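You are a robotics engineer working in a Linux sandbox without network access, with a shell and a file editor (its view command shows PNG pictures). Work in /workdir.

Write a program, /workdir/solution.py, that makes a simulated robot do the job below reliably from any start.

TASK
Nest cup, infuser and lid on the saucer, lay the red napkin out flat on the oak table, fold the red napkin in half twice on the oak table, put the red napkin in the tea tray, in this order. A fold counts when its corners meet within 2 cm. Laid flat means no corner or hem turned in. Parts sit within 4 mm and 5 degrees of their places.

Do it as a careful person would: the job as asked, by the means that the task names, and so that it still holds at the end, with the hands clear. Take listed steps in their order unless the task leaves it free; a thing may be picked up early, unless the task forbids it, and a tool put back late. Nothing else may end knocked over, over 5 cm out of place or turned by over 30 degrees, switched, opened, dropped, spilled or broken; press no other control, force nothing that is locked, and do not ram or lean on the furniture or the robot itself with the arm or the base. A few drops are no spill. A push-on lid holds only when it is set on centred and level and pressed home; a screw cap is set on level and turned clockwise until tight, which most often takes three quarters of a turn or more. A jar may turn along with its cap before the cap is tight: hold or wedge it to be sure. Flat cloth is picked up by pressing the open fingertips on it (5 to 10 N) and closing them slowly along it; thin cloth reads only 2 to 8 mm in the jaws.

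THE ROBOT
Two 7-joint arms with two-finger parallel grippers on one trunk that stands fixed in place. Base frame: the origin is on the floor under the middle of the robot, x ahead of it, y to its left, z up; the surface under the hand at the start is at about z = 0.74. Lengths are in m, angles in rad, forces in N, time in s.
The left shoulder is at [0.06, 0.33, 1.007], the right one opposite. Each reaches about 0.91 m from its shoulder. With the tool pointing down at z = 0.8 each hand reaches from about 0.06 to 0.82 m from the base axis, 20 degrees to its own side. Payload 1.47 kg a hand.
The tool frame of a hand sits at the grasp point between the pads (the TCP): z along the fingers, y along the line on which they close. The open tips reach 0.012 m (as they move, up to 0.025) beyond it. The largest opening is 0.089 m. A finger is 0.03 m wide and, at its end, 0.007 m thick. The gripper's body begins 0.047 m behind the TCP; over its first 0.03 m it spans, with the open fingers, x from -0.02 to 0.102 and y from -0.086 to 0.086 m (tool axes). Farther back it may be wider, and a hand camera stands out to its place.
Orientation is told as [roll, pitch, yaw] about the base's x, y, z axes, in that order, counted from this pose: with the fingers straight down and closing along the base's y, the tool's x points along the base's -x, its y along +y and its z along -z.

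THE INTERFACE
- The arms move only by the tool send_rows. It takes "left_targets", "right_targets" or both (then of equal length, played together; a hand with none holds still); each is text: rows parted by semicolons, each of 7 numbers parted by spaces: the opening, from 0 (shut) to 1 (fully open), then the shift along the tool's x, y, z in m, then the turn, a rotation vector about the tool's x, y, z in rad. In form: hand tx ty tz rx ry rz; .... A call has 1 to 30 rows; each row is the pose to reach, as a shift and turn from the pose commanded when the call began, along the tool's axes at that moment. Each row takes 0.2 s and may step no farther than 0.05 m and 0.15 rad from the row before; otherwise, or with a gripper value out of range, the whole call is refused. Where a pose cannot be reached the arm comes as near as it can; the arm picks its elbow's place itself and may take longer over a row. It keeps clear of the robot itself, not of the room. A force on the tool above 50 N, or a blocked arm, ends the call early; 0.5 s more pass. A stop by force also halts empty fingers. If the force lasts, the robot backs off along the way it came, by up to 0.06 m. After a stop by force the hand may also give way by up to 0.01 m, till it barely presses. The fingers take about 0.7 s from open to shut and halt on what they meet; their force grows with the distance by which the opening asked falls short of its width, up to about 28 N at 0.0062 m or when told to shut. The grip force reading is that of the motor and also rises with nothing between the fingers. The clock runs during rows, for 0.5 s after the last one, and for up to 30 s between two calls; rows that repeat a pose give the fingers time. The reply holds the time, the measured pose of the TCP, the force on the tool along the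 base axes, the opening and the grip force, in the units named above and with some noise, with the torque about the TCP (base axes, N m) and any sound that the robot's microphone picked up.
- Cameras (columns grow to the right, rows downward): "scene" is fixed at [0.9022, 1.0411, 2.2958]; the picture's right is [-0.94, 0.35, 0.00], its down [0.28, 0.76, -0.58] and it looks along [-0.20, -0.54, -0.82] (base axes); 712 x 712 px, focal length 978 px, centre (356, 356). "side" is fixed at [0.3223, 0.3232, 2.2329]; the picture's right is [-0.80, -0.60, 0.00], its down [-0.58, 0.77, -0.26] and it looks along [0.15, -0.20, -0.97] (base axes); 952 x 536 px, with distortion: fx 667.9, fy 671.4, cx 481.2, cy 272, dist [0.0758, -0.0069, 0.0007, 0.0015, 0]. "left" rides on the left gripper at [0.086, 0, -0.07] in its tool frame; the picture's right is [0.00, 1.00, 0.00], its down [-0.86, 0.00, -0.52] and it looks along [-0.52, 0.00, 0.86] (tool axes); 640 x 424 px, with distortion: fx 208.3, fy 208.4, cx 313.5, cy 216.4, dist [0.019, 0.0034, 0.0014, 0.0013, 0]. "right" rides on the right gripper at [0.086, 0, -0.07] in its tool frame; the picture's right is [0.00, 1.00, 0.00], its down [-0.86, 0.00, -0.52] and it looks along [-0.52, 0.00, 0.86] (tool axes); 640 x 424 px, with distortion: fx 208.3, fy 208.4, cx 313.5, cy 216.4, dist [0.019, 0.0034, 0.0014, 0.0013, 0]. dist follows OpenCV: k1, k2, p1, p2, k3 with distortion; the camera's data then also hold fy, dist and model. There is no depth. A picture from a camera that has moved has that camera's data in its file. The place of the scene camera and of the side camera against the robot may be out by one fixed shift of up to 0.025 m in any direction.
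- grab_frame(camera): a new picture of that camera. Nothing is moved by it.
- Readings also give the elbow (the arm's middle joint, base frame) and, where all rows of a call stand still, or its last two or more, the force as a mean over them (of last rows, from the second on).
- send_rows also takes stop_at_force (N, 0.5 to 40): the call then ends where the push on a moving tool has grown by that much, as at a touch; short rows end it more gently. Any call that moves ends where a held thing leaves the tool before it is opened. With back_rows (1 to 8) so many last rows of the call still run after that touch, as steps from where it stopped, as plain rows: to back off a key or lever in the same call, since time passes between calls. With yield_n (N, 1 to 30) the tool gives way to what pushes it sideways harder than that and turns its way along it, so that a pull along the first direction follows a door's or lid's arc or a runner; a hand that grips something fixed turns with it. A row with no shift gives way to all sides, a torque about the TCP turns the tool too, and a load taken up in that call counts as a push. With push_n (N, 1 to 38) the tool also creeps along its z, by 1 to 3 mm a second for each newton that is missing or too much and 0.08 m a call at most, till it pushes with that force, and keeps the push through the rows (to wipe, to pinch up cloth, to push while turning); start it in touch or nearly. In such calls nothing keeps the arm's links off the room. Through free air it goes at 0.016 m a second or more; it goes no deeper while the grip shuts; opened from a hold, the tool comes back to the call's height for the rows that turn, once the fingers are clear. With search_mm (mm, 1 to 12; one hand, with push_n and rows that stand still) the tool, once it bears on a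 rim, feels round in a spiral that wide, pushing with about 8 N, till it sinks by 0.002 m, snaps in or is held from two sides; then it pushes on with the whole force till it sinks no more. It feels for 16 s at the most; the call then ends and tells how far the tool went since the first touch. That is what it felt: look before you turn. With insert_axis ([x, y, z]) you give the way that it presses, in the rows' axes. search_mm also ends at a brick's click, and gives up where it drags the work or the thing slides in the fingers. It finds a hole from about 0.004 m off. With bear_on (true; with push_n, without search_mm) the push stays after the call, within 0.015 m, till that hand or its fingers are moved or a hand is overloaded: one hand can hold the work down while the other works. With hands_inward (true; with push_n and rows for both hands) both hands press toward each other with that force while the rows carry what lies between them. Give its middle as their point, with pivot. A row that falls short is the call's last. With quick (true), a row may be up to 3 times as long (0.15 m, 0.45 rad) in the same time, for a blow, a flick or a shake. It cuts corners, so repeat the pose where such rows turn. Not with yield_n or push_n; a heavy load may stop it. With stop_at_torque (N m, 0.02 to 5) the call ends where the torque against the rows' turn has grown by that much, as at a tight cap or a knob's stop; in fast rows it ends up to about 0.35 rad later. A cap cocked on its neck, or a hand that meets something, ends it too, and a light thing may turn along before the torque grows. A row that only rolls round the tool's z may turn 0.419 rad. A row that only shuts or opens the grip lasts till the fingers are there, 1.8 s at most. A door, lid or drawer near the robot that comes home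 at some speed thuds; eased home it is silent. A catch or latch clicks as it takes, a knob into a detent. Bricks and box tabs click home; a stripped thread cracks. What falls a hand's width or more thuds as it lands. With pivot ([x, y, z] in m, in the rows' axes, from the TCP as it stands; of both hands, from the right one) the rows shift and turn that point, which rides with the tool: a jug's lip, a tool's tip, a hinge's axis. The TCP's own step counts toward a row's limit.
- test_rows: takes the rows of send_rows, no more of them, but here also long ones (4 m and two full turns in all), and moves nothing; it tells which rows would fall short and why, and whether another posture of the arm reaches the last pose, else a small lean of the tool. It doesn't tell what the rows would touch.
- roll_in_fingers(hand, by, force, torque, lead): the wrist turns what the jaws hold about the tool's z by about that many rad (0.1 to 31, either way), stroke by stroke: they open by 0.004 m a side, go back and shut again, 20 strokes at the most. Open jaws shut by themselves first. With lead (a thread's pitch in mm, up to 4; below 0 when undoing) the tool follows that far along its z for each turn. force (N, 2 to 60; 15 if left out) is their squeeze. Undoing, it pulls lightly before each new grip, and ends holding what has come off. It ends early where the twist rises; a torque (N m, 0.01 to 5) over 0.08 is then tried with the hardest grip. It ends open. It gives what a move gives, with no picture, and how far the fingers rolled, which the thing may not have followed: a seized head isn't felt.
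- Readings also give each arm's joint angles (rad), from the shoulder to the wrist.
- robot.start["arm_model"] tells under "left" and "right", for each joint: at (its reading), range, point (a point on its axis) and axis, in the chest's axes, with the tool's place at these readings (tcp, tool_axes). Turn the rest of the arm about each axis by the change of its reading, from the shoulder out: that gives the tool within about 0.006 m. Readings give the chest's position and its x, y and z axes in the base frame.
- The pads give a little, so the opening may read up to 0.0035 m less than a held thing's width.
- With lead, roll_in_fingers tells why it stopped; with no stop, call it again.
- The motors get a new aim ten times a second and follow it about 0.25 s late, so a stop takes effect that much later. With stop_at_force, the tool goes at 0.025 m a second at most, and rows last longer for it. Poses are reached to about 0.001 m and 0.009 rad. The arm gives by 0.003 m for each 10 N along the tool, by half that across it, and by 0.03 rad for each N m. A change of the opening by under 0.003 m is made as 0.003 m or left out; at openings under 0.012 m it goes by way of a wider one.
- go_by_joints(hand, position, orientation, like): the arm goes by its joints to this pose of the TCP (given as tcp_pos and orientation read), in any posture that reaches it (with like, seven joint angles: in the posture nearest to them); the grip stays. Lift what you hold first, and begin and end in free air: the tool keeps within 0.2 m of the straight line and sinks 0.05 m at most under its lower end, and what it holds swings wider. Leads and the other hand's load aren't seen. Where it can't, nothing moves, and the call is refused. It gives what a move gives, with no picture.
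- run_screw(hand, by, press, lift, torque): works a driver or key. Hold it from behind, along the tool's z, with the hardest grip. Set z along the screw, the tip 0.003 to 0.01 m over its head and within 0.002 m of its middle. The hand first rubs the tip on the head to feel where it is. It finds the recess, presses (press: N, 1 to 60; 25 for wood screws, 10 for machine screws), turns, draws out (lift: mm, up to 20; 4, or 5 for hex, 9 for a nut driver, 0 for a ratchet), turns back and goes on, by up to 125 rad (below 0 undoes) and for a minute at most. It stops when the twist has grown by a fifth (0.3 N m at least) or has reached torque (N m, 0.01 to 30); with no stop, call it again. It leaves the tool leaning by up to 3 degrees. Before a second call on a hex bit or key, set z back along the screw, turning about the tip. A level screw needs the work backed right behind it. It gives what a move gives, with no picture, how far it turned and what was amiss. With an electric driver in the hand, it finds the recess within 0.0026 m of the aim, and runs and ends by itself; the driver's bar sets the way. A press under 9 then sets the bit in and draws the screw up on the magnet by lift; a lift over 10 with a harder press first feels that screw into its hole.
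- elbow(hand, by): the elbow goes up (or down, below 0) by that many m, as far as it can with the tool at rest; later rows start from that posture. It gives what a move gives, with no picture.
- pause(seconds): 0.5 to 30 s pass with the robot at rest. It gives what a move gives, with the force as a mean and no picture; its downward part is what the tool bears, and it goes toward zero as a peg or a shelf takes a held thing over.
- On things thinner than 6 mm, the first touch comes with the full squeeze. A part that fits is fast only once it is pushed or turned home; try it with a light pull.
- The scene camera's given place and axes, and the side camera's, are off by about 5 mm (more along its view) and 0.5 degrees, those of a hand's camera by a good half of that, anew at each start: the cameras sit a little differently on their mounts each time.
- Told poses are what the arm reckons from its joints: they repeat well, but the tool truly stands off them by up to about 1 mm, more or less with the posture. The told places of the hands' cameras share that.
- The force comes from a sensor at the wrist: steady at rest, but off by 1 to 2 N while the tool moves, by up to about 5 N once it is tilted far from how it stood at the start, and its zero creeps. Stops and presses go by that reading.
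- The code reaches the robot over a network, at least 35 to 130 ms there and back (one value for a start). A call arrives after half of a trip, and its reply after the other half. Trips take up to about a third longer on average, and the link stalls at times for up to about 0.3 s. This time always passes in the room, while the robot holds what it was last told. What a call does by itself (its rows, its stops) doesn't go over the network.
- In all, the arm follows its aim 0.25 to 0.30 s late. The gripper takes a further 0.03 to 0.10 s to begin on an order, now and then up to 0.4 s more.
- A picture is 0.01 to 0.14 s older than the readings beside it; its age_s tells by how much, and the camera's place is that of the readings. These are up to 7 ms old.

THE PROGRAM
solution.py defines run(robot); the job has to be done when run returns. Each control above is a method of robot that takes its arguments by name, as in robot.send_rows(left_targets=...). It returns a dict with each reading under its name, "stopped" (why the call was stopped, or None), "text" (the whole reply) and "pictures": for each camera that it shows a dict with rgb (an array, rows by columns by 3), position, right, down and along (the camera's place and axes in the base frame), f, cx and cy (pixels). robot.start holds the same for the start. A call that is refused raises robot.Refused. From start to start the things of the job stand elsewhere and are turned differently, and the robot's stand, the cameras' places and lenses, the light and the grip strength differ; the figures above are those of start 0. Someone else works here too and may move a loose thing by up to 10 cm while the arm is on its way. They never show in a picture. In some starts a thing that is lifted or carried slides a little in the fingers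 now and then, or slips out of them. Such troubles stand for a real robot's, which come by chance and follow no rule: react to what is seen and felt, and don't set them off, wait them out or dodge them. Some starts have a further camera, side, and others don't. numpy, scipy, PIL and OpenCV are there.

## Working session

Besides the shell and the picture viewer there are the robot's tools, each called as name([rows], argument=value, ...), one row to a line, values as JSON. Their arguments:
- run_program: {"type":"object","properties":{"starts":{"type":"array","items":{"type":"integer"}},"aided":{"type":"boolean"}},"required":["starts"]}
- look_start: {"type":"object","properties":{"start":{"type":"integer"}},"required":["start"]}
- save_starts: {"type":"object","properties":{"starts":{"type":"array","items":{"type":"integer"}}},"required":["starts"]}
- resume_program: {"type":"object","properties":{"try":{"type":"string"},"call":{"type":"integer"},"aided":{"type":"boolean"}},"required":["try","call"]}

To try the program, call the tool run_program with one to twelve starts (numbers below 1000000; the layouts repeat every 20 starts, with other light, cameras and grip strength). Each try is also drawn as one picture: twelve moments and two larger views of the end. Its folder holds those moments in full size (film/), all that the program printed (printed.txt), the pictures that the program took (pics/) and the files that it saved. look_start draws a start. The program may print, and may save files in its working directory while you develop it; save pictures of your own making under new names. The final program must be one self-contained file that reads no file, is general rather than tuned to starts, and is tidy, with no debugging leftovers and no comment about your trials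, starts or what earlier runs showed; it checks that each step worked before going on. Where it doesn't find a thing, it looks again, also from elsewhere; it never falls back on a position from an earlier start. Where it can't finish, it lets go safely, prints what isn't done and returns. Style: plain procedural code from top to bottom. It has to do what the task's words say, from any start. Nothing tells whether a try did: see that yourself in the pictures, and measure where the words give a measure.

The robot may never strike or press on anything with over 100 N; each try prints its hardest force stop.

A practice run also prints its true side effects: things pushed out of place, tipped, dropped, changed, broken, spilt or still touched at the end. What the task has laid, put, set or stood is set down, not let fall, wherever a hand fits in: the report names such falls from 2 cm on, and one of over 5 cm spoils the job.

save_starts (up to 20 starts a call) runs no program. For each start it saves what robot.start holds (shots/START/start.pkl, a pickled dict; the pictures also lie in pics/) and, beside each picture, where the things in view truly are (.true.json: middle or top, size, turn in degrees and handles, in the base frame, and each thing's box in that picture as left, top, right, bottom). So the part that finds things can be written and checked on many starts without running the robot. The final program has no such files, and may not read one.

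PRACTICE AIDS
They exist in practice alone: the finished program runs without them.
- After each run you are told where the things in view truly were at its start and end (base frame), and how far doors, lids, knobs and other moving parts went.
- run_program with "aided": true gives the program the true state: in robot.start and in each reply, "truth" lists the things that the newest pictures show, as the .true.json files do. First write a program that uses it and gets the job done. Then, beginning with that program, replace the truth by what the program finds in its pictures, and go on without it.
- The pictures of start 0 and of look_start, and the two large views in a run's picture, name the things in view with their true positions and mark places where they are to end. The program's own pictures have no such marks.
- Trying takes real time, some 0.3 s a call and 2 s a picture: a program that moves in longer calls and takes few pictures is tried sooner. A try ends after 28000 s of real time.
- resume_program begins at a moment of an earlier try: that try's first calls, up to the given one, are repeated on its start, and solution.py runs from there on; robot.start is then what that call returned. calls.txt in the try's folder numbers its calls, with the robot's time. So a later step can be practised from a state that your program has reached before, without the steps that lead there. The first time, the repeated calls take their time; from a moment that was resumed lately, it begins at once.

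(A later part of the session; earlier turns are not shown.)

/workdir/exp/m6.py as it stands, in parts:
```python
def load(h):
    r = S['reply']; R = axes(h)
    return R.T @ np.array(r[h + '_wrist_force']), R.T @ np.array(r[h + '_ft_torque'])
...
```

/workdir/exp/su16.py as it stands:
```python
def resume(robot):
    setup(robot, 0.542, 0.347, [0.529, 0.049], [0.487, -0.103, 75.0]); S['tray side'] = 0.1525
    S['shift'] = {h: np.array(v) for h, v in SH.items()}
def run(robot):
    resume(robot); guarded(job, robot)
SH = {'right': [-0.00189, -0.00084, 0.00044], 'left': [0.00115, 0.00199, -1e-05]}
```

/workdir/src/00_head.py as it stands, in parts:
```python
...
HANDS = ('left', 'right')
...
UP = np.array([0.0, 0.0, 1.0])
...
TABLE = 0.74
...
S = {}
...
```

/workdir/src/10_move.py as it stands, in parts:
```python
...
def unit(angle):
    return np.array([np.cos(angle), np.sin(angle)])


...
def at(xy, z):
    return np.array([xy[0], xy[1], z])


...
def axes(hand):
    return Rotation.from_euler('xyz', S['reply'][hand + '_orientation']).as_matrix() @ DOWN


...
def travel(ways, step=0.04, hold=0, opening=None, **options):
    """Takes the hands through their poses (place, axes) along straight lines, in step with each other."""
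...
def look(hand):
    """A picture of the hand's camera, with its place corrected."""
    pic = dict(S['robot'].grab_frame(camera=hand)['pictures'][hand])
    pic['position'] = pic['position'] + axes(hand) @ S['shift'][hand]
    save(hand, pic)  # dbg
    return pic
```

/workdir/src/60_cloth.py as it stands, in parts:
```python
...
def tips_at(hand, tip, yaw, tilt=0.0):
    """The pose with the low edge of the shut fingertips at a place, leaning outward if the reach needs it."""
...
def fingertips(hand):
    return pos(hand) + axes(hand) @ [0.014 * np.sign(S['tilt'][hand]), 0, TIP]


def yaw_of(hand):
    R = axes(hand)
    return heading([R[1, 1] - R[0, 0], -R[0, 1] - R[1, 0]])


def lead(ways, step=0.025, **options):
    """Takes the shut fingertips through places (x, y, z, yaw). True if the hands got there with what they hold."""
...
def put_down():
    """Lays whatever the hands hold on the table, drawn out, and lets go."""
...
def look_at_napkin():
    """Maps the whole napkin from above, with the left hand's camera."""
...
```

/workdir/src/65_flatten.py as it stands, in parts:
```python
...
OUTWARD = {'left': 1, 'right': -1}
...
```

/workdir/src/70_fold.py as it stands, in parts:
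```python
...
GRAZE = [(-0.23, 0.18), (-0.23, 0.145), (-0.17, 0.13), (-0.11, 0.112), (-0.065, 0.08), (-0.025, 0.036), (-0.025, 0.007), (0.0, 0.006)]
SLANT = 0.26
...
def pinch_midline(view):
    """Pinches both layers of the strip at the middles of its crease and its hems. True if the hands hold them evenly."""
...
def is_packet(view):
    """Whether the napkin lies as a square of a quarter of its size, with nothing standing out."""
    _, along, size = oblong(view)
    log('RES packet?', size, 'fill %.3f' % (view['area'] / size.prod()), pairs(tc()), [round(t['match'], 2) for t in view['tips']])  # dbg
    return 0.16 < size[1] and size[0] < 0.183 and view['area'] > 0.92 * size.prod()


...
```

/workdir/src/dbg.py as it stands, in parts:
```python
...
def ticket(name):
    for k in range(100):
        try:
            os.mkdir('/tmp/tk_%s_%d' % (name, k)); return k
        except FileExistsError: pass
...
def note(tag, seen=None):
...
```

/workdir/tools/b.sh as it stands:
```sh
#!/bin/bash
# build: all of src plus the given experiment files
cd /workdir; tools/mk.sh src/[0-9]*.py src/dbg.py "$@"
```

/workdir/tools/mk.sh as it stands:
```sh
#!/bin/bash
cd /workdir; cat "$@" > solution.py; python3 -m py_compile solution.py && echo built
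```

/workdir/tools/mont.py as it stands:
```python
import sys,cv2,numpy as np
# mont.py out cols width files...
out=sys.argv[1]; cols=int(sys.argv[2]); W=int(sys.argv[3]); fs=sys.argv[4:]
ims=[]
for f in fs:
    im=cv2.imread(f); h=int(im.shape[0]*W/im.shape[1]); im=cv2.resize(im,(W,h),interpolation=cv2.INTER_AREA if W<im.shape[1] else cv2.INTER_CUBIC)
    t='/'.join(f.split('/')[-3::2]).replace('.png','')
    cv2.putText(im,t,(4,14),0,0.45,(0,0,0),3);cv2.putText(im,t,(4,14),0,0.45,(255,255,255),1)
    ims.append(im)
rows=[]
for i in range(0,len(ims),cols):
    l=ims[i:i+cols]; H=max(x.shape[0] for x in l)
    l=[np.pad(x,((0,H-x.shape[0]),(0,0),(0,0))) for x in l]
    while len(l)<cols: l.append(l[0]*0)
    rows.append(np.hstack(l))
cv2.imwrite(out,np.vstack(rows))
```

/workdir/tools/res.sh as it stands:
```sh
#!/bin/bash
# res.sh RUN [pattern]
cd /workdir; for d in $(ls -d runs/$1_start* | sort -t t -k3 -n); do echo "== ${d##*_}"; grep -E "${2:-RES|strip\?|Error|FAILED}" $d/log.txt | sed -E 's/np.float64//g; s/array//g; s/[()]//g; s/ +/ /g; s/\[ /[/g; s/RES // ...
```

```bash
cd /workdir; tools/res.sh 158
```

```text
== start2
strip? [0.339 0.1702] fill 0.966 turn 21 [4. 5. 331. 334. 335. 338.] [0.86, 0.93, 0.96, 0.89]
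case stagger 0.003
start a [-161 -166 169 172] s [79 82 79 78] z [1 2 4 1] max 338 tip [-63 26] 0.0429 0.0423
pinch a [-135 -132 137 145] s [75 80 75 71] z [1 2 4 1] max 280 tip [2 75] 0.0033 0.0036
strip? [0.3331 0.171 ] fill 0.956 turn 20 [5. 7. 326. 329. 331. 334.] [0.79, 0.86, 0.92, 0.77]
case 0.88 0.003
start a [-164 -162 164 170] s [74 79 79 76] z [1 1 4 1] max 334 tip [-53 17] 0.0852 0.0852
pinch a [-132 -131 134 138] s [78 81 76 75] z [1 1 4 1] max 270 tip [2 76] 0.0027 0.0045
strip? [0.3315 0.1764] fill 0.918 turn 18 [5. 5. 328. 330. 330. 333.] [0.85, 0.79, 0.97, 0.91]
strip? [0.3391 0.1694] fill 0.972 turn 15 [3. 4. 333. 336. 336. 339.] [0.8, 0.98, 0.94, 0.89]
case 0.72 0.005
start a [-163 -166 170 173] s [83 83 79 78] z [1 2 4 1] max 339 tip [-74 4] 0.0429 0.0432
pinch a [-131 -131 136 145] s [87 90 74 73] z [1 2 4 1] max 276 tip [2 74] 0.0033 0.0039
strip? [0.3376 0.1723] fill 0.957 turn 13 [3. 8. 329. 330. 335. 336.] [0.79, 0.98, 0.92, 0.68]
case stagger 0.007
start a [-164 -165 165 171] s [78 80 81 77] z [1 2 4 1] max 336 tip [-50 10] 0.0855 0.0849
pinch a [-130 -130 136 142] s [80 81 80 76] z [1 2 4 1] max 272 tip [2 74] 0.0027 0.0045
hang a [-220 -221 -206 -226] s [197 204 191 173] z [7 10 13 1] max 32 tip [-222 192] 0.0027 0.0045
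down a [-126 -129 -101 -127] s [147 149 147 128] z [1 1 1 1] max 33 tip [-1 133] 0.0027 0.0045
end a [-117 -120 -90 -116] s [146 148 147 127] z [1 2 1 1] max 33 tip [38 133] 0.06 0.0603
packet? [0.1786 0.1726] fill 0.950 [3. 19. 21. 27. 30. 33.] [0.85, 0.96, 0.86, 0.45]
== start4
strip? [0.3416 0.1816] fill 0.916 turn 28 [14. 42. 324. 331. 338. 345.] [0.74, 0.83, 0.52, 0.48, 0.4]
== start5
strip? [0.345 0.1675] fill 0.951 turn 19 [2. 5. 335. 337. 338. 341.] [0.8, 0.96, 0.65, 0.98]
case 0.88 0.007
start a [-170 -167 171 167] s [80 80 79 80] z [1 1 4 1] max 341 tip [-61 23] 0.0425 0.0428
pinch a [-136 -130 135 135] s [78 80 79 78] z [1 2 3 1] max 271 tip [0 73] 0.0027 0.0027
strip? [0.3277 0.1713] fill 0.941 turn 19 [2. 4. 311. 311. 315. 315.] [0.87, 0.92, 0.88, 0.98]
case stagger 0.003
start a [-156 -152 159 159] s [83 83 83 82] z [1 1 3 1] max 315 tip [-41 20] 0.0857 0.086
pinch a [-144 -134 103 131] s [70 76 103 84] z [1 1 3 1] max 276 tip [2 72] 0.0037 0.0031
strip? [0.3326 0.1776] fill 0.916 turn 23 [11. 33. 300. 309. 325. 334.] [0.86, 0.87, 0.65, 0.85, 0.5]
== start6
strip? [0.3457 0.1685] fill 0.958 turn 20 [9. 11. 327. 333. 338. 344.] [0.92, 0.77, 0.65, 0.49]
case 0.72 0.005
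start a [-168 -175 158 170] s [82 76 80 79] z [1 4 2 1] max 344 tip [-64 25] 0.0429 0.0425
pinch a [-149 -155 131 144] s [84 78 73 72] z [1 4 2 1] max 298 tip [-4 75] 0.0133 0.0033
strip? [0.3401 0.1698] fill 0.929 turn 20 [9. 10. 324. 331. 335. 341.] [0.9, 0.66, 0.79, 0.53]
case stagger 0.007
start a [-167 -173 158 168] s [74 68 76 75] z [1 4 2 1] max 341 tip [-42 19] 0.0858 0.0851
strip? [0.3407 0.1702] fill 0.926 turn 20 [9. 10. 324. 331. 335. 341.] [0.66, 0.91, 0.79, 0.49]
case 0.88 0.007
start a [-167 -173 157 168] s [74 68 75 74] z [1 4 2 1] max 341 tip [-50 16] 0.0355 0.0352
strip? [0.3409 0.1701] fill 0.926 turn 20 [9. 10. 324. 331. 335. 341.] [0.91, 0.79, 0.64, 0.53]
case stagger 0.003
start a [-167 -173 157 168] s [74 68 75 75] z [1 4 2 1] max 341 tip [-50 17] 0.0355 0.0352
end a [-167 -173 157 168] s [74 68 75 75] z [1 4 2 1] max 341 tip [0 93] 0.0355 0.0352
packet? [0.3403 0.1699] fill 0.929 [9. 10. 324. 331. 335. 341.] [0.8, 0.91, 0.7, 0.51]
strip? [0.3403 0.1699] fill 0.929 turn 20 [9. 10. 324. 331. 335. 341.] [0.8, 0.91, 0.7, 0.51]
case 0.88 0.003
start a [-167 -173 157 168] s [74 68 75 75] z [1 4 2 1] max 341 tip [-50 16] 0.0355 0.0352
end a [-167 -173 157 168] s [74 68 75 75] z [1 4 2 1] max 341 tip [0 93] 0.0355 0.0352
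packet? [0.3406 0.1702] fill 0.926 [9. 10. 324. 331. 335. 341.] [0.69, 0.9, 0.79, 0.53]
strip? [0.3406 0.1702] fill 0.926 turn 20 [9. 10. 324. 331. 335. 341.] [0.69, 0.9, 0.79, 0.53]
case 0.72 0.005
start a [-167 -173 157 168] s [74 68 75 75] z [1 4 2 1] max 341 tip [-50 16] 0.0355 0.0352
end a [-167 -173 157 168] s [74 68 75 75] z [1 4 2 1] max 341 tip [0 90] 0.0355 0.0352
packet? [0.3404 0.1699] fill 0.929 [9. 10. 324. 331. 335. 341.] [0.91, 0.66, 0.81, 0.51]
strip? [0.3404 0.1699] fill 0.929 turn 20 [9. 10. 324. 331. 335. 341.] [0.91, 0.66, 0.81, 0.51]
case stagger 0.007
start a [-167 -173 157 168] s [74 68 75 75] z [1 4 2 1] max 341 tip [-50 16] 0.0355 0.0352
end a [-167 -173 157 168] s [74 68 75 75] z [1 4 2 1] max 341 tip [0 89] 0.0355 0.0352
packet? [0.3404 0.1699] fill 0.929 [9. 10. 324. 331. 335. 341.] [0.65, 0.91, 0.8, 0.52]
strip? [0.3404 0.1699] fill 0.929 turn 20 [9. 10. 324. 331. 335. 341.] [0.65, 0.91, 0.8, 0.52]
case 0.88 0.007
start a [-167 -173 157 168] s [74 68 75 75] z [1 4 2 1] max 341 tip [-49 16] 0.0355 0.0352
end a [-167 -173 157 168] s [74 68 75 75] z [1 4 2 1] max 341 tip [0 88] 0.0355 0.0352
packet? [0.3404 0.1698] fill 0.928 [9. 10. 324. 331. 335. 341.] [0.9, 0.82, 0.67, 0.49]
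strip? [0.3404 0.1698] fill 0.928 turn 20 [9. 10. 324. 331. 335. 341.] [0.9, 0.82, 0.67, 0.49]
case stagger 0.003
start a [-167 -174 157 167] s [74 68 75 75] z [1 4 2 1] max 341 tip [-50 16] 0.0355 0.0352
end a [-167 -174 157 167] s [74 68 75 75] z [1 4 2 1] max 341 tip [0 93] 0.0355 0.0352
packet? [0.34 0.1701] fill 0.927 [9. 10. 324. 331. 335. 341.] [0.67, 0.91, 0.83, 0.53]
strip? [0.34 0.1701] fill 0.927 turn 20 [9. 10. 324. 331. 335. 341.] [0.67, 0.91, 0.83, 0.53]
case 0.88 0.003
start a [-167 -173 157 168] s [74 68 75 75] z [1 4 2 1] max 341 tip [-50 17] 0.0355 0.0352
end a [-167 -173 157 168] s [74 68 75 75] z [1 4 2 1] max 341 tip [0 92] 0.0355 0.0352
packet? [0.3405 0.1702] fill 0.927 [9. 10. 324. 331. 335. 341.] [0.67, 0.8, 0.91, 0.48]
strip? [0.3405 0.1702] fill 0.927 turn 20 [9. 10. 324. 331. 335. 341.] [0.67, 0.8, 0.91, 0.48]
case 0.72 0.005
start a [-167 -173 157 168] s [74 68 75 75] z [1 4 2 1] max 341 tip [-50 16] 0.0355 0.0352
end a [-167 -173 157 168] s [74 68 75 75] z [1 4 2 1] max 341 tip [0 91] 0.0355 0.0352
packet? [0.341 0.1701] fill 0.926 [9. 10. 324. 331. 335. 341.] [0.9, 0.79, 0.65, 0.56]
strip? [0.341 0.1701] fill 0.926 turn 20 [9. 10. 324. 331. 335. 341.] [0.9, 0.79, 0.65, 0.56]
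case stagger 0.007
start a [-167 -173 157 168] s [74 68 75 75] z [1 4 2 1] max 341 tip [-49 16] 0.0355 0.0352
end a [-167 -173 157 168] s [74 68 75 75] z [1 4 2 1] max 341 tip [1 89] 0.0355 0.0352
packet? [0.3401 0.1702] fill 0.927 [9. 10. 324. 331. 335. 341.] [0.66, 0.92, 0.82, 0.52]
strip? [0.3401 0.1702] fill 0.927 turn 20 [9. 10. 324. 331. 335. 341.] [0.66, 0.92, 0.82, 0.52]
case 0.88 0.007
start a [-167 -173 157 168] s [74 68 75 74] z [1 4 2 1] max 341 tip [-50 15] 0.0355 0.0352
end a [-167 -173 157 168] s [74 68 75 74] z [1 4 2 1] max 341 tip [0 89] 0.0355 0.0352
packet? [0.3401 0.1704] fill 0.927 [9. 10. 324. 331. 335. 341.] [0.67, 0.8, 0.92, 0.51]
strip? [0.3401 0.1704] fill 0.927 turn 20 [9. 10. 324. 331. 335. 341.] [0.67, 0.8, 0.92, 0.51]
case stagger 0.003
start a [-167 -173 157 168] s [74 68 75 75] z [1 4 2 1] max 341 tip [-50 16] 0.0355 0.0352
end a [-167 -173 157 168] s [74 68 75 75] z [1 4 2 1] max 341 tip [-1 93] 0.0355 0.0352
packet? [0.3407 0.1701] fill 0.926 [9. 10. 324. 331. 335. 341.] [0.7, 0.9, 0.82, 0.53]
strip? [0.3407 0.1701] fill 0.926 turn 20 [9. 10. 324. 331. 335. 341.] [0.7, 0.9, 0.82, 0.53]
case 0.88 0.003
start a [-167 -173 157 168] s [74 68 75 75] z [1 4 2 1] max 341 tip [-50 16] 0.0355 0.0352
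end a [-167 -173 157 168] s [74 68 75 75] z [1 4 2 1] max 341 tip [0 93] 0.0355 0.0352
packet? [0.3405 0.1702] fill 0.927 [9. 10. 324. 331. 335. 341.] [0.91, 0.68, 0.81, 0.49]
strip? [0.3405 0.1702] fill 0.927 turn 20 [9. 10. 324. 331. 335. 341.] [0.91, 0.68, 0.81, 0.49]
case 0.72 0.005
start a [-167 -173 157 168] s [74 68 76 75] z [1 4 2 1] max 341 tip [-49 16] 0.0355 0.0352
end a [-167 -173 157 168] s [74 68 76 75] z [1 4 2 1] max 341 tip [0 91] 0.0355 0.0352
packet? [0.3401 0.1701] fill 0.928 [9. 10. 324. 331. 335. 341.] [0.77, 0.68, 0.91, 0.57]
strip? [0.3401 0.1701] fill 0.928 turn 20 [9. 10. 324. 331. 335. 341.] [0.77, 0.68, 0.91, 0.57]
case stagger 0.007
start a [-167 -173 157 168] s [74 68 75 75] z [1 4 2 1] max 341 tip [-50 16] 0.0355 0.0352
end a [-167 -173 157 168] s [74 68 75 75] z [1 4 2 1] max 341 tip [-1 89] 0.0355 0.0352
packet? [0.3404 0.1699] fill 0.930 [9. 10. 324. 331. 335. 341.] [0.91, 0.68, 0.79, 0.57]
strip? [0.3404 0.1699] fill 0.930 turn 20 [9. 10. 324. 331. 335. 341.] [0.91, 0.68, 0.79, 0.57]
case 0.88 0.007
start a [-167 -173 157 168] s [74 68 76 75] z [1 4 2 1] max 341 tip [-50 16] 0.0355 0.0352
end a [-167 -173 157 168] s [74 68 76 75] z [1 4 2 1] max 341 tip [0 88] 0.0355 0.0352
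packet? [0.3403 0.1699] fill 0.929 [9. 10. 324. 331. 335. 341.] [0.9, 0.66, 0.81, 0.54]
strip? [0.3403 0.1699] fill 0.929 turn 20 [9. 10. 324. 331. 335. 341.] [0.9, 0.66, 0.81, 0.54]
case stagger 0.003
start a [-167 -173 157 168] s [74 68 76 75] z [1 4 2 1] max 341 tip [-50 16] 0.0355 0.0352
end a [-167 -173 157 168] s [74 68 76 75] z [1 4 2 1] max 341 tip [0 93] 0.0355 0.0352
packet? [0.3404 0.1701] fill 0.928 [9. 10. 324. 331. 335. 341.] [0.91, 0.65, 0.8, 0.53]
strip? [0.3404 0.1701] fill 0.928 turn 20 [9. 10. 324. 331. 335. 341.] [0.91, 0.65, 0.8, 0.53]
case 0.88 0.003
start a [-167 -173 157 168] s [74 68 75 75] z [1 4 2 1] max 341 tip [-50 16] 0.0355 0.0352
end a [-167 -173 157 168] s [74 68 75 75] z [1 4 2 1] max 341 tip [0 93] 0.0355 0.0352
packet? [0.3404 0.1701] fill 0.928 [9. 10. 324. 331. 335. 341.] [0.67, 0.91, 0.8, 0.51]
strip? [0.3404 0.1701] fill 0.928 turn 20 [9. 10. 324. 331. 335. 341.] [0.67, 0.91, 0.8, 0.51]
case 0.72 0.005
start a [-167 -173 157 168] s [74 68 75 75] z [1 4 2 1] max 341 tip [-49 16] 0.0355 0.0352
end a [-167 -173 157 168] s [74 68 75 75] z [1 4 2 1] max 341 tip [0 91] 0.0355 0.0352
packet? [0.3403 0.1701] fill 0.927 [9. 10. 324. 331. 335. 341.] [0.9, 0.65, 0.78, 0.51]
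strip? [0.3403 0.1701] fill 0.927 turn 20 [9. 10. 324. 331. 335. 341.] [0.9, 0.65, 0.78, 0.51]
case stagger 0.007
start a [-167 -173 157 168] s [74 68 75 75] z [1 4 2 1] max 341 tip [-50 16] 0.0355 0.0352
pinch a [-139 -136 127 141] s [67 64 62 59] z [1 4 2 1] max 280 tip [-3 69] 0.003 0.0033
hang a [-220 -225 -214 -217] s [191 194 190 188] z [5 15 14 1] max 17 tip [-223 188] 0.003 0.0033
down a [-130 -128 -104 -126] s [136 138 137 134] z [1 6 1 1] max 26 tip [0 128] 0.003 0.0033
end a [-118 -117 -89 -111] s [141 140 141 138] z [1 5 1 1] max 29 tip [38 127] 0.0607 0.0599
packet? [0.1785 0.1693] fill 0.951 [4. 7. 7. 22. 28. 29.] [0.87, 0.94, 0.92, 0.6]
== start9
== start16
strip? [0.3423 0.1681] fill 0.956 turn 14 [6. 7. 331. 335. 336. 341.] [0.71, 0.65, 0.82, 0.83]
case stagger 0.007
start a [-166 -171 164 170] s [79 74 75 72] z [1 4 3 1] max 341 tip [-62 31] 0.0424 0.0424
pinch a [-136 -141 136 145] s [75 70 71 65] z [1 4 3 1] max 286 tip [-1 70] 0.0125 0.0031
strip? [0.3385 0.1708] fill 0.945 turn 13 [5. 8. 327. 330. 335. 337.] [0.93, 0.73, 0.7, 0.64]
case 0.88 0.007
start a [-166 -168 162 169] s [74 72 77 73] z [1 4 3 1] max 337 tip [-52 7] 0.0853 0.0855
pinch a [-133 -133 123 133] s [78 76 84 80] z [1 4 3 1] max 266 tip [-1 70] 0.0031 0.0029
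strip? [0.3328 0.1693] fill 0.955 turn 13 [5. 6. 324. 325. 330. 330.] [0.89, 0.73, 0.74, 0.84]
case stagger 0.003
start a [-163 -164 161 166] s [77 75 80 77] z [1 6 2 1] max 330 tip [-48 10] 0.0848 0.0855
pinch a [-134 -132 127 131] s [79 79 84 84] z [1 4 2 1] max 265 tip [0 73] 0.0031 0.0036
strip? [0.3314 0.1687] fill 0.963 turn 12 [3. 5. 323. 324. 326. 327.] [0.92, 0.73, 0.74, 0.95]
case 0.88 0.003
start a [-161 -162 162 165] s [82 80 81 80] z [1 5 2 1] max 327 tip [-48 9] 0.0855 0.0853
pinch a [-126 -126 130 134] s [86 87 74 74] z [1 3 2 1] max 260 tip [-1 73] 0.0029 0.0031
hang a [-222 -226 -215 -206] s [196 202 162 147] z [7 12 13 1] max 60 tip [-223 194] 0.0029 0.0031
down a [-109 -102 -93 -112] s [165 168 114 105] z [1 2 1 1] max 64 tip [-1 136] 0.0029 0.0029
end a [-104 -89 -84 -102] s [168 173 116 106] z [1 3 1 1] max 68 tip [31 137] 0.0603 0.0603
packet? [0.2057 0.1809] fill 0.780 [16. 21. 56. 58. 62. 68.] [0.37, 0.82, 0.66, 0.48, 0.58, 0.67]
strip? [0.2057 0.1809] fill 0.780 turn -85 [16. 21. 56. 58. 62. 68.] [0.37, 0.82, 0.66, 0.48, 0.58, 0.67]
```

```bash
cd /workdir && python3 - <<'EOF'
import cv2, numpy as np, glob
rows=[]
for s in (2,6,16):
    d='runs/158_start%d'%s
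    log=open(d+'/log.txt').read().split('\n')
    t=[float(l.split()[0]) for l in log if 'RES hang' in l][-1]
    tp=[float(l.split()[0]) for l in log if 'RES pinch' in l][-1]
    shots=[l.split() for l in open(d+'/shots.txt')]
    import json,os
    pics=sorted(glob.glob(d+'/pics/*_left.png')+glob.glob(d+'/pics/*_right.png'))
    # match by order of own looks
    js=[(p,json.load(open(p[:-4]+'.json'))) for p in pics]
    own=[p for p,j in js if not os.path.basename(p).startswith('000')]
    print(len(own),len(shots))
    pick=lambda tt,h:[p for p,sh in zip(own,shots) if abs(float(sh[2])-tt)<0.7 and sh[1]==h][0]
    ims=[cv2.imread(pick(tp,'left'))[60:300,80:560],cv2.imread(pick(tp,'right'))[60:300,80:560],cv2.resize(cv2.imread(pick(t,'left'))[120:280,220:420],(300,240)),cv2.resize(cv2.imread(sorted(glob.glob(d+'/v*.jpg'))[-1])[90:350,90:350],(240,240))]
    rows.append(np.hstack(ims))
cv2.imwrite('view/m.png',np.vstack(rows))
EOF
grep -E "shift|uneven" runs/158_start6/log.txt | sed -E 's/ +/ /g' | sed -n '5,40p' | cut -d' ' -f4- | tr '\n' ';' | cut -c1-1300
```

```text
39 39
88 88
41 41
uneven [ 0.05 -0.05];uneven [-0.01 0. ];uneven [0.11 0.09];uneven [-0.02 -0.09];uneven [0.01 0.02];shift [-3. -2.] likeness 0.98 overlap 0.98;shift [-2. -4.] likeness 0.98 overlap 0.99;uneven [0.05 0.07];uneven [ 0.07 -0.08];uneven [-0.06 -0. ];uneven [0.02 0.03];shift [-3. -3.] likeness 0.98 overlap 0.98;shift [-1. -2.] likeness 0.97 overlap 0.97;uneven [ 0.28 -0.26];uneven [-0.06 -0.07];uneven [ 0.08 -0.06];uneven [-0.02 0.05];shift [-2. -5.] likeness 0.94 overlap 0.96;shift [-3. 3.] likeness 0.64 overlap 0.78;shift [-2. -5.] likeness 0.93 overlap 0.97;shift [-3. 3.] likeness 0.65 overlap 0.80;shift [-3. -5.] likeness 0.94 overlap 0.97;shift [-3. 3.] likeness 0.64 overlap 0.76;shift [-3.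 -5.] likeness 0.94 overlap 0.96;shift [-3. 3.] likeness 0.65 overlap 0.79;shift [-2. -5.] likeness 0.94 overlap 0.96;shift [-3. 4.] likeness 0.64 overlap 0.79;shift [-2. -5.] likeness 0.94 overlap 0.97;shift [-3. 3.] likeness 0.65 overlap 0.80;shift [-2. -5.] likeness 0.94 overlap 0.97;shift [-3. 3.] likeness 0.65 overlap 0.77;shift [-3. -5.] likeness 0.94 overlap 0.97;shift [-3. 3.] likeness 0.64 overlap 0.79;shift [-3. -4.] likeness 0.94 overlap 0.97;shift [-3. 3.] likeness 0.64 overlap 0.80;shift [-3. -5.] likeness 0.94 overlap 0.97;
```

View /workdir/view/m.png

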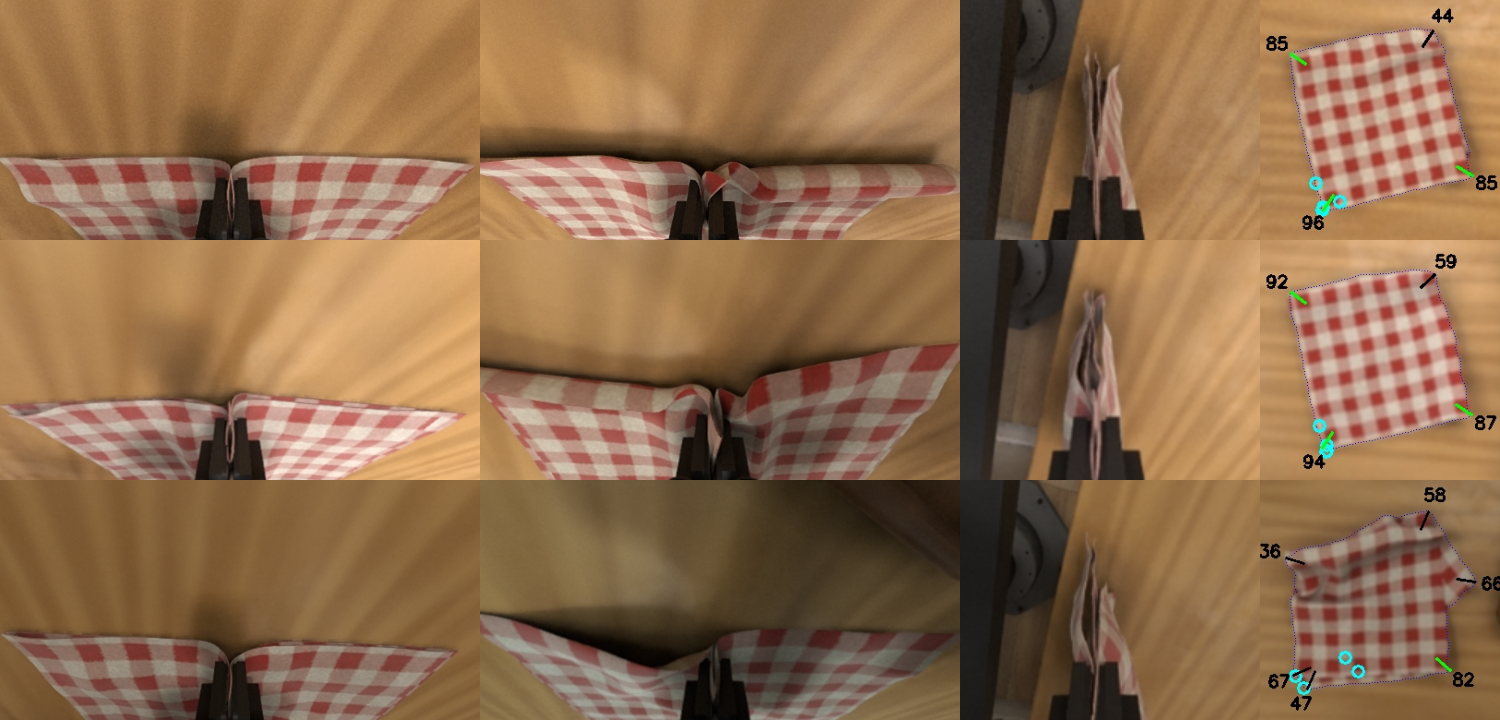

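```bash
cd /workdir && cat > exp/m7.py <<'EOF'
def job(robot):
    S['napkin'] = np.array([0.49, 0.30]); S['hem'] = 0.005; S['kind'] = 0.88
    view = look_at_napkin()
    pinch_midline(view)
    between = (fingertips('left') - fingertips('right'))[:2]
    end = np.array([0.50, max(S['tray side'] + 0.07, 0.05)])
    places = lambda steps: {hand: [(*(end + [ahead, 0] + span * unit(SLANT + np.pi / 2)), TABLE + z, SLANT - OUTWARD[hand] * np.pi / 2)
                                       for ahead, z in steps] for hand, span in zip(HANDS, (np.linalg.norm(between) + 0.001, 0))}
    lead({hand: [(*fingertips(hand)[:2], TABLE + 0.18, yaw_of(hand))] for hand in HANDS}, step=0.02)
    S['tilt'] = {hand: 0.05 for hand in HANDS}
    lead(places(GRAZE[:1]), hold=2)
    S['frame'] = end, unit(SLANT), unit(SLANT + np.pi / 2); note('hang'); look('left')
    log('RES', S['order'], np.linalg.norm(between))
EOF
tools/b.sh exp/m7.py exp/su16.py
```

```text
built
```

resume_program(try="116_start16", call=122, aided=true)

```text
start 16: the program ran to its end; ended at 240 s after 23 calls; force stops 0; side effects: napkin is still touched; picture: runs/159_start16/film.png
truly, at the start (base frame, m): green cup middle [0.439, -0.069, 0.783], turned 75.0 degrees; steel infuser middle [0.545, -0.098, 0.777], turned 75.0 degrees; green lid middle [0.466, -0.18, 0.761], turned 75.0 degrees; red napkin middle [0.625, 0.385, 0.756], its own corners [[0.659, 0.438, 0.74], [0.722, 0.393, 0.747], [0.698, 0.253, 0.741], [0.494, 0.433, 0.741]], 34% lying open; oak table top [0.624, -0.085, 0.74], turned 90.0 degrees; tea tray top [0.487, -0.103, 0.746], turned -105.0 degrees; tea tray middle [0.487, -0.103, 0.751], turned -105.0 degrees; saucer middle [0.529, 0.049, 0.752], turned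 75.0 degrees
truly, at the end (base frame, m): green cup middle [0.439, -0.069, 0.783], turned 75.0 degrees; steel infuser middle [0.545, -0.098, 0.777], turned 75.0 degrees; green lid middle [0.466, -0.18, 0.761], turned 75.0 degrees; red napkin middle [0.254, 0.286, 0.862], its own corners [[0.244, 0.352, 0.768], [0.243, 0.364, 0.783], [0.226, 0.36, 0.79], [0.245, 0.366, 0.787]], 5% lying open; oak table top [0.624, -0.085, 0.74], turned 90.0 degrees; tea tray top [0.487, -0.103, 0.746], turned -105.0 degrees; saucer middle [0.529, 0.049, 0.752], turned 75.0 degrees; tea tray middle [0.487, -0.103, 0.751], turned -105.0 degrees
```

```bash
cd /workdir; tools/res.sh 159 'RES|uneven|shift'; tail -2 runs/159_start16/calls.txt | cut -c1-100; python3 tools/mont.py view/m.png 3 500 $(ls runs/159_start16/pics/*_{left,right}.png | sort | tail -3)
```

```text
== start16
start a [-169 -168 164 169] s [76 71 82 80] z [1 10 1 1] max 338 tip [-65 13] 0.0424 0.0421
shift [-0. -4.] likeness 0.99 overlap 0.98
shift [-0. -1.] likeness 0.98 overlap 0.98
uneven [0.13 -0.16]
uneven [-0.02 0.02]
pinch a [-134 -134 129 137] s [78 74 84 80] z [1 7 2 1] max 272 tip [-1 75] 0.0031 0.0039
hang a [-215 -235 -213 -218] s [203 204 204 191] z [43 50 47 28] max 30 tip [-222 201] 0.0031 0.0039
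[1 2 3 0] 0.1405977192227242
144 239.6 s grab_frame
145 239.7 s grab_frame
```

View /workdir/view/m.png

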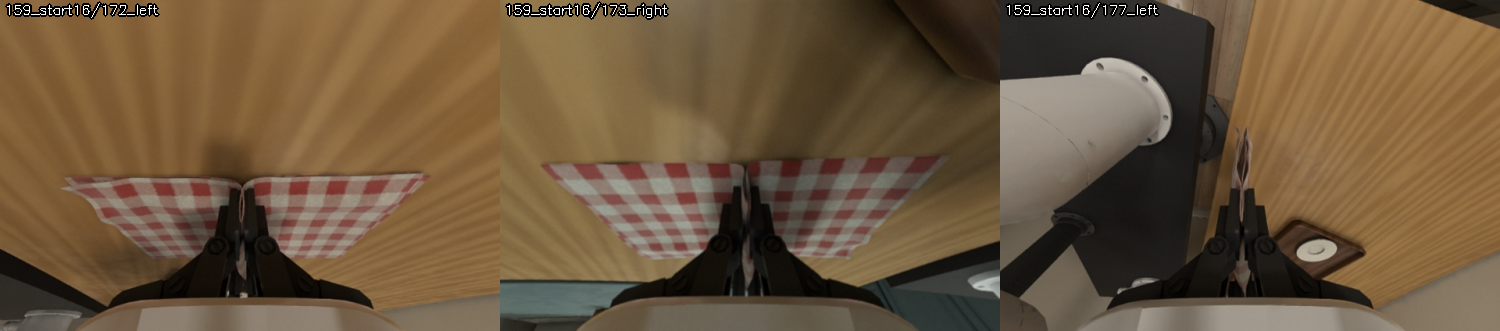

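```bash
cd /workdir && python3 - <<'EOF'
import cv2, numpy as np
d='runs/159_start16/pics/'
ims=[cv2.resize(cv2.imread(d+f)[y:y+130,255:365],None,fx=4.5,fy=4.5,interpolation=cv2.INTER_CUBIC) for f,y in (('172_left.png',205),('173_right.png',195),('177_left.png',155))]
cv2.imwrite('view/m.png',np.hstack(ims))
EOF
```

```text
(no output)
```

View /workdir/view/m.png

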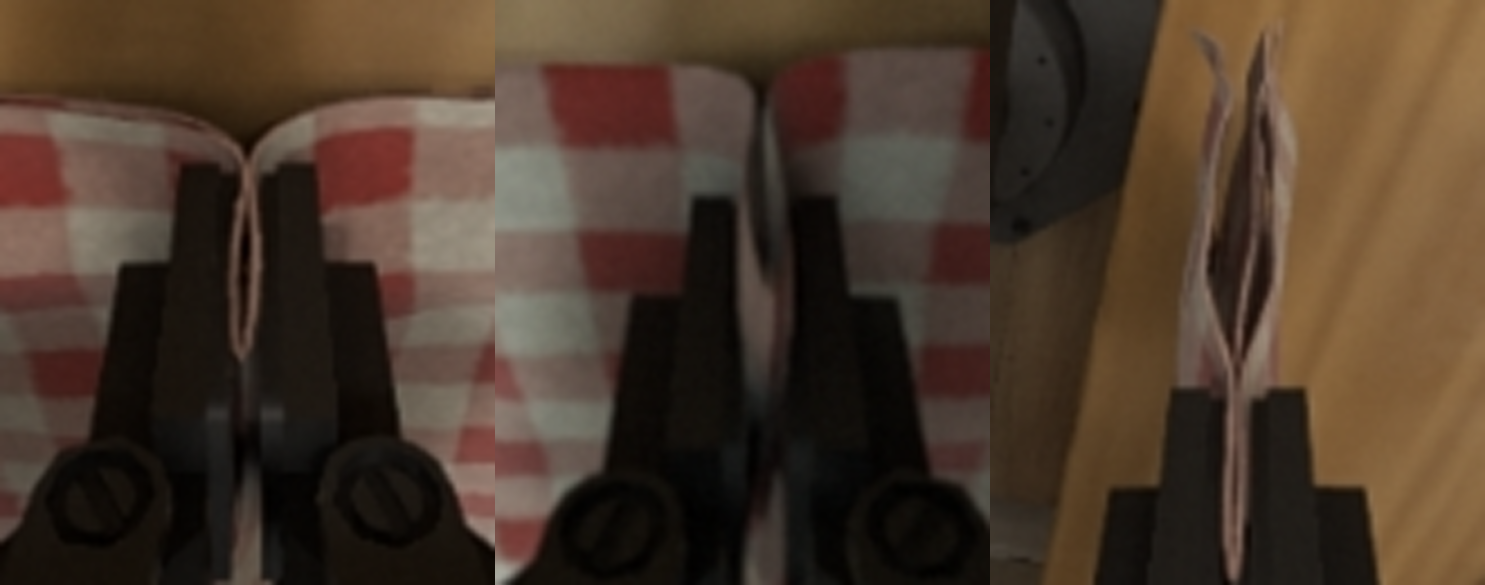

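```bash
cd /workdir && cat > exp/m8.py <<'EOF'
A = [(-0.23, 0.15, 0), (-0.17, 0.13, 0), (-0.115, 0.11, 0), (-0.08, 0.075, 0), (-0.055, 0.035, 0), (-0.04, 0.018, 0), (0, 0.006, 0)]
B = [(-0.23, 0.15, 0), (-0.17, 0.13, 0), (-0.115, 0.11, 0.1), (-0.08, 0.075, 0.3), (-0.055, 0.035, 0.5), (-0.04, 0.018, 0.55), (0, 0.006, 0.55)]
CASES = [('A', A, 1.0), ('B', B, 1.0)]
def job(robot):
    name, path, flap = CASES[ticket('m8a')]
    end = np.array([0.50, 0.2225]); S['order'] = [1, 2, 3, 0]; S['tilt'] = {hand: 0.05 for hand in HANDS}
    S['frame'] = end, unit(SLANT), unit(SLANT + np.pi / 2)
    def poses(steps):
        out = {}
        for hand, span in zip(HANDS, (0.1416, 0)):
            out[hand] = []
            for ahead, z, roll in steps:
                tip = at(end + [ahead, 0] + span * unit(SLANT + np.pi / 2), TABLE + z)
                p, R = tips_at(hand, tip, SLANT - OUTWARD[hand] * np.pi / 2, 0.05)
                Q = Rotation.from_rotvec(roll * at(unit(SLANT + np.pi / 2), 0)).as_matrix()
                out[hand].append((tip + Q @ (p - tip) + 0.008 * np.sin(roll) * UP, Q @ R))
        return out
    log('RES', name)
    travel(poses(path[:3]), step=0.02); note('110')
    travel(poses(path[3:5]), step=0.02); note('35'); look('left')
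    travel(poses(path[5:]), step=0.008); note('down'); look('left')
    if path[-1][2]:
        travel(poses([(0.0, 0.006, 0)]), step=0.008); note('upright'); look('left')
    S['held'] = {hand: {'opening': 0.6, 'flap': flap * np.sign(axes(hand)[0, 1])} for hand in HANDS}
    put_down(); note('end')
    S['napkin'] = end + [-0.07, 0.06]; is_packet(look_at_napkin())
EOF
tools/b.sh exp/m8.py exp/su16.py
```

```text
built
```

resume_program(try="159_start16", call=143, aided=true)

```text
start 16: the program ran to its end; ended at 263 s after 19 calls; force stops 0; side effects: none; picture: runs/160_start16/film.png
truly, at the start (base frame, m): green cup middle [0.439, -0.069, 0.783], turned 75.0 degrees; steel infuser middle [0.545, -0.098, 0.777], turned 75.0 degrees; green lid middle [0.466, -0.18, 0.761], turned 75.0 degrees; red napkin middle [0.625, 0.385, 0.756], its own corners [[0.659, 0.438, 0.74], [0.722, 0.393, 0.747], [0.698, 0.253, 0.741], [0.494, 0.433, 0.741]], 34% lying open; oak table top [0.624, -0.085, 0.74], turned 90.0 degrees; tea tray top [0.487, -0.103, 0.746], turned -105.0 degrees; tea tray middle [0.487, -0.103, 0.751], turned -105.0 degrees; saucer middle [0.529, 0.049, 0.752], turned 75.0 degrees
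truly, at the end (base frame, m): green cup middle [0.439, -0.069, 0.783], turned 75.0 degrees; steel infuser middle [0.545, -0.098, 0.777], turned 75.0 degrees; green lid middle [0.466, -0.18, 0.761], turned 75.0 degrees; red napkin middle [0.435, 0.282, 0.743], its own corners [[0.335, 0.341, 0.741], [0.34, 0.343, 0.742], [0.343, 0.336, 0.754], [0.357, 0.36, 0.741]], 27% lying open; oak table top [0.624, -0.085, 0.74], turned 90.0 degrees; tea tray top [0.487, -0.103, 0.746], turned -105.0 degrees; tea tray middle [0.487, -0.103, 0.751], turned -105.0 degrees; saucer middle [0.529, 0.049, 0.752], turned 75.0 degrees
```

resume_program(try="159_start16", call=143, aided=true)

```text
start 16: the program ran to its end; ended at 267 s after 22 calls; force stops 0; side effects: none; picture: runs/161_start16/film.png
truly, at the start (base frame, m): green cup middle [0.439, -0.069, 0.783], turned 75.0 degrees; steel infuser middle [0.545, -0.098, 0.777], turned 75.0 degrees; green lid middle [0.466, -0.18, 0.761], turned 75.0 degrees; red napkin middle [0.625, 0.385, 0.756], its own corners [[0.659, 0.438, 0.74], [0.722, 0.393, 0.747], [0.698, 0.253, 0.741], [0.494, 0.433, 0.741]], 34% lying open; oak table top [0.624, -0.085, 0.74], turned 90.0 degrees; tea tray top [0.487, -0.103, 0.746], turned -105.0 degrees; tea tray middle [0.487, -0.103, 0.751], turned -105.0 degrees; saucer middle [0.529, 0.049, 0.752], turned 75.0 degrees
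truly, at the end (base frame, m): green cup middle [0.439, -0.069, 0.783], turned 75.0 degrees; steel infuser middle [0.545, -0.098, 0.777], turned 75.0 degrees; green lid middle [0.466, -0.18, 0.761], turned 75.0 degrees; red napkin middle [0.436, 0.282, 0.743], its own corners [[0.339, 0.342, 0.741], [0.339, 0.343, 0.742], [0.341, 0.335, 0.753], [0.36, 0.361, 0.741]], 27% lying open; oak table top [0.624, -0.085, 0.74], turned 90.0 degrees; tea tray top [0.487, -0.103, 0.746], turned -105.0 degrees; tea tray middle [0.487, -0.103, 0.751], turned -105.0 degrees; saucer middle [0.529, 0.049, 0.752], turned 75.0 degrees
```

```bash
cd /workdir; tools/res.sh '16[01]' 'RES|stop|Error'
```

```text
== start16
A
110 a [-164 -163 -146 -174] s [180 180 183 172] z [1 8 1 1] max 30 tip [-111 172] 0.0031 0.0039
35 a [-157 -155 -140 -168] s [174 169 178 166] z [1 13 1 1] max 31 tip [-53 156] 0.0031 0.0039
down a [-124 -123 -106 -132] s [159 151 168 156] z [2 14 1 1] max 29 tip [0 142] 0.0031 0.0044
end a [-124 -123 -103 -129] s [158 150 170 157] z [2 14 1 1] max 31 tip [29 141] 0.0603 0.0603
packet? [0.1816 0.1742] fill 0.926 [5. 14. 16. 24. 29. 31.] [0.94, 0.85, 0.68, 0.66, 0.52]
== start16
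B
110 a [-164 -163 -147 -174] s [180 180 183 172] z [1 8 1 1] max 29 tip [-111 172] 0.0031 0.0039
stop: ['right hand out of reach, approached as far as the arm can', 'row 4 row 4: the arm is stretched; short by 0.018 m and 
35 a [-155 -154 -138 -166] s [171 168 174 164] z [1 13 1 1] max 29 tip [-70 160] 0.0031 0.0039
stop: ['right hand out of reach, approached as far as the arm can', 'row 1 row 1: the arm is stretched; short by 0.007 m and 
down a [-155 -153 -137 -166] s [170 167 174 164] z [1 13 1 1] max 30 tip [-66 159] 0.0031 0.0039
upright a [-126 -125 -105 -129] s [156 150 167 154] z [1 13 1 1] max 29 tip [-1 141] 0.0031 0.0044
end a [-125 -125 -100 -125] s [158 150 170 157] z [2 13 1 1] max 34 tip [28 142] 0.0603 0.0603
packet? [0.1813 0.1733] fill 0.930 [1. 14. 14. 28. 28. 34.] [0.91, 0.87, 0.83, 0.69, 0.47]
```

```bash
cd /workdir && ls runs/160_start16/pics | grep -E "left.png" | tr '\n' ' '; python3 - <<'EOF'
import cv2, numpy as np, glob
fs=sorted(glob.glob('runs/160_start16/pics/*_left.png'))
fs=fs[-3:-1]
ims=[cv2.resize(cv2.imread(f)[165:300,215:365],None,fx=4,fy=4,interpolation=cv2.INTER_CUBIC) for f in fs]
ims.append(cv2.resize(cv2.imread(sorted(glob.glob('runs/160_start16/v*.jpg'))[-1])[90:350,90:350],(540,540)))
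cv2.imwrite('view/m.png',np.hstack(ims))
EOF
```

```text
181_left.png 184_left.png 193_left.png 
```

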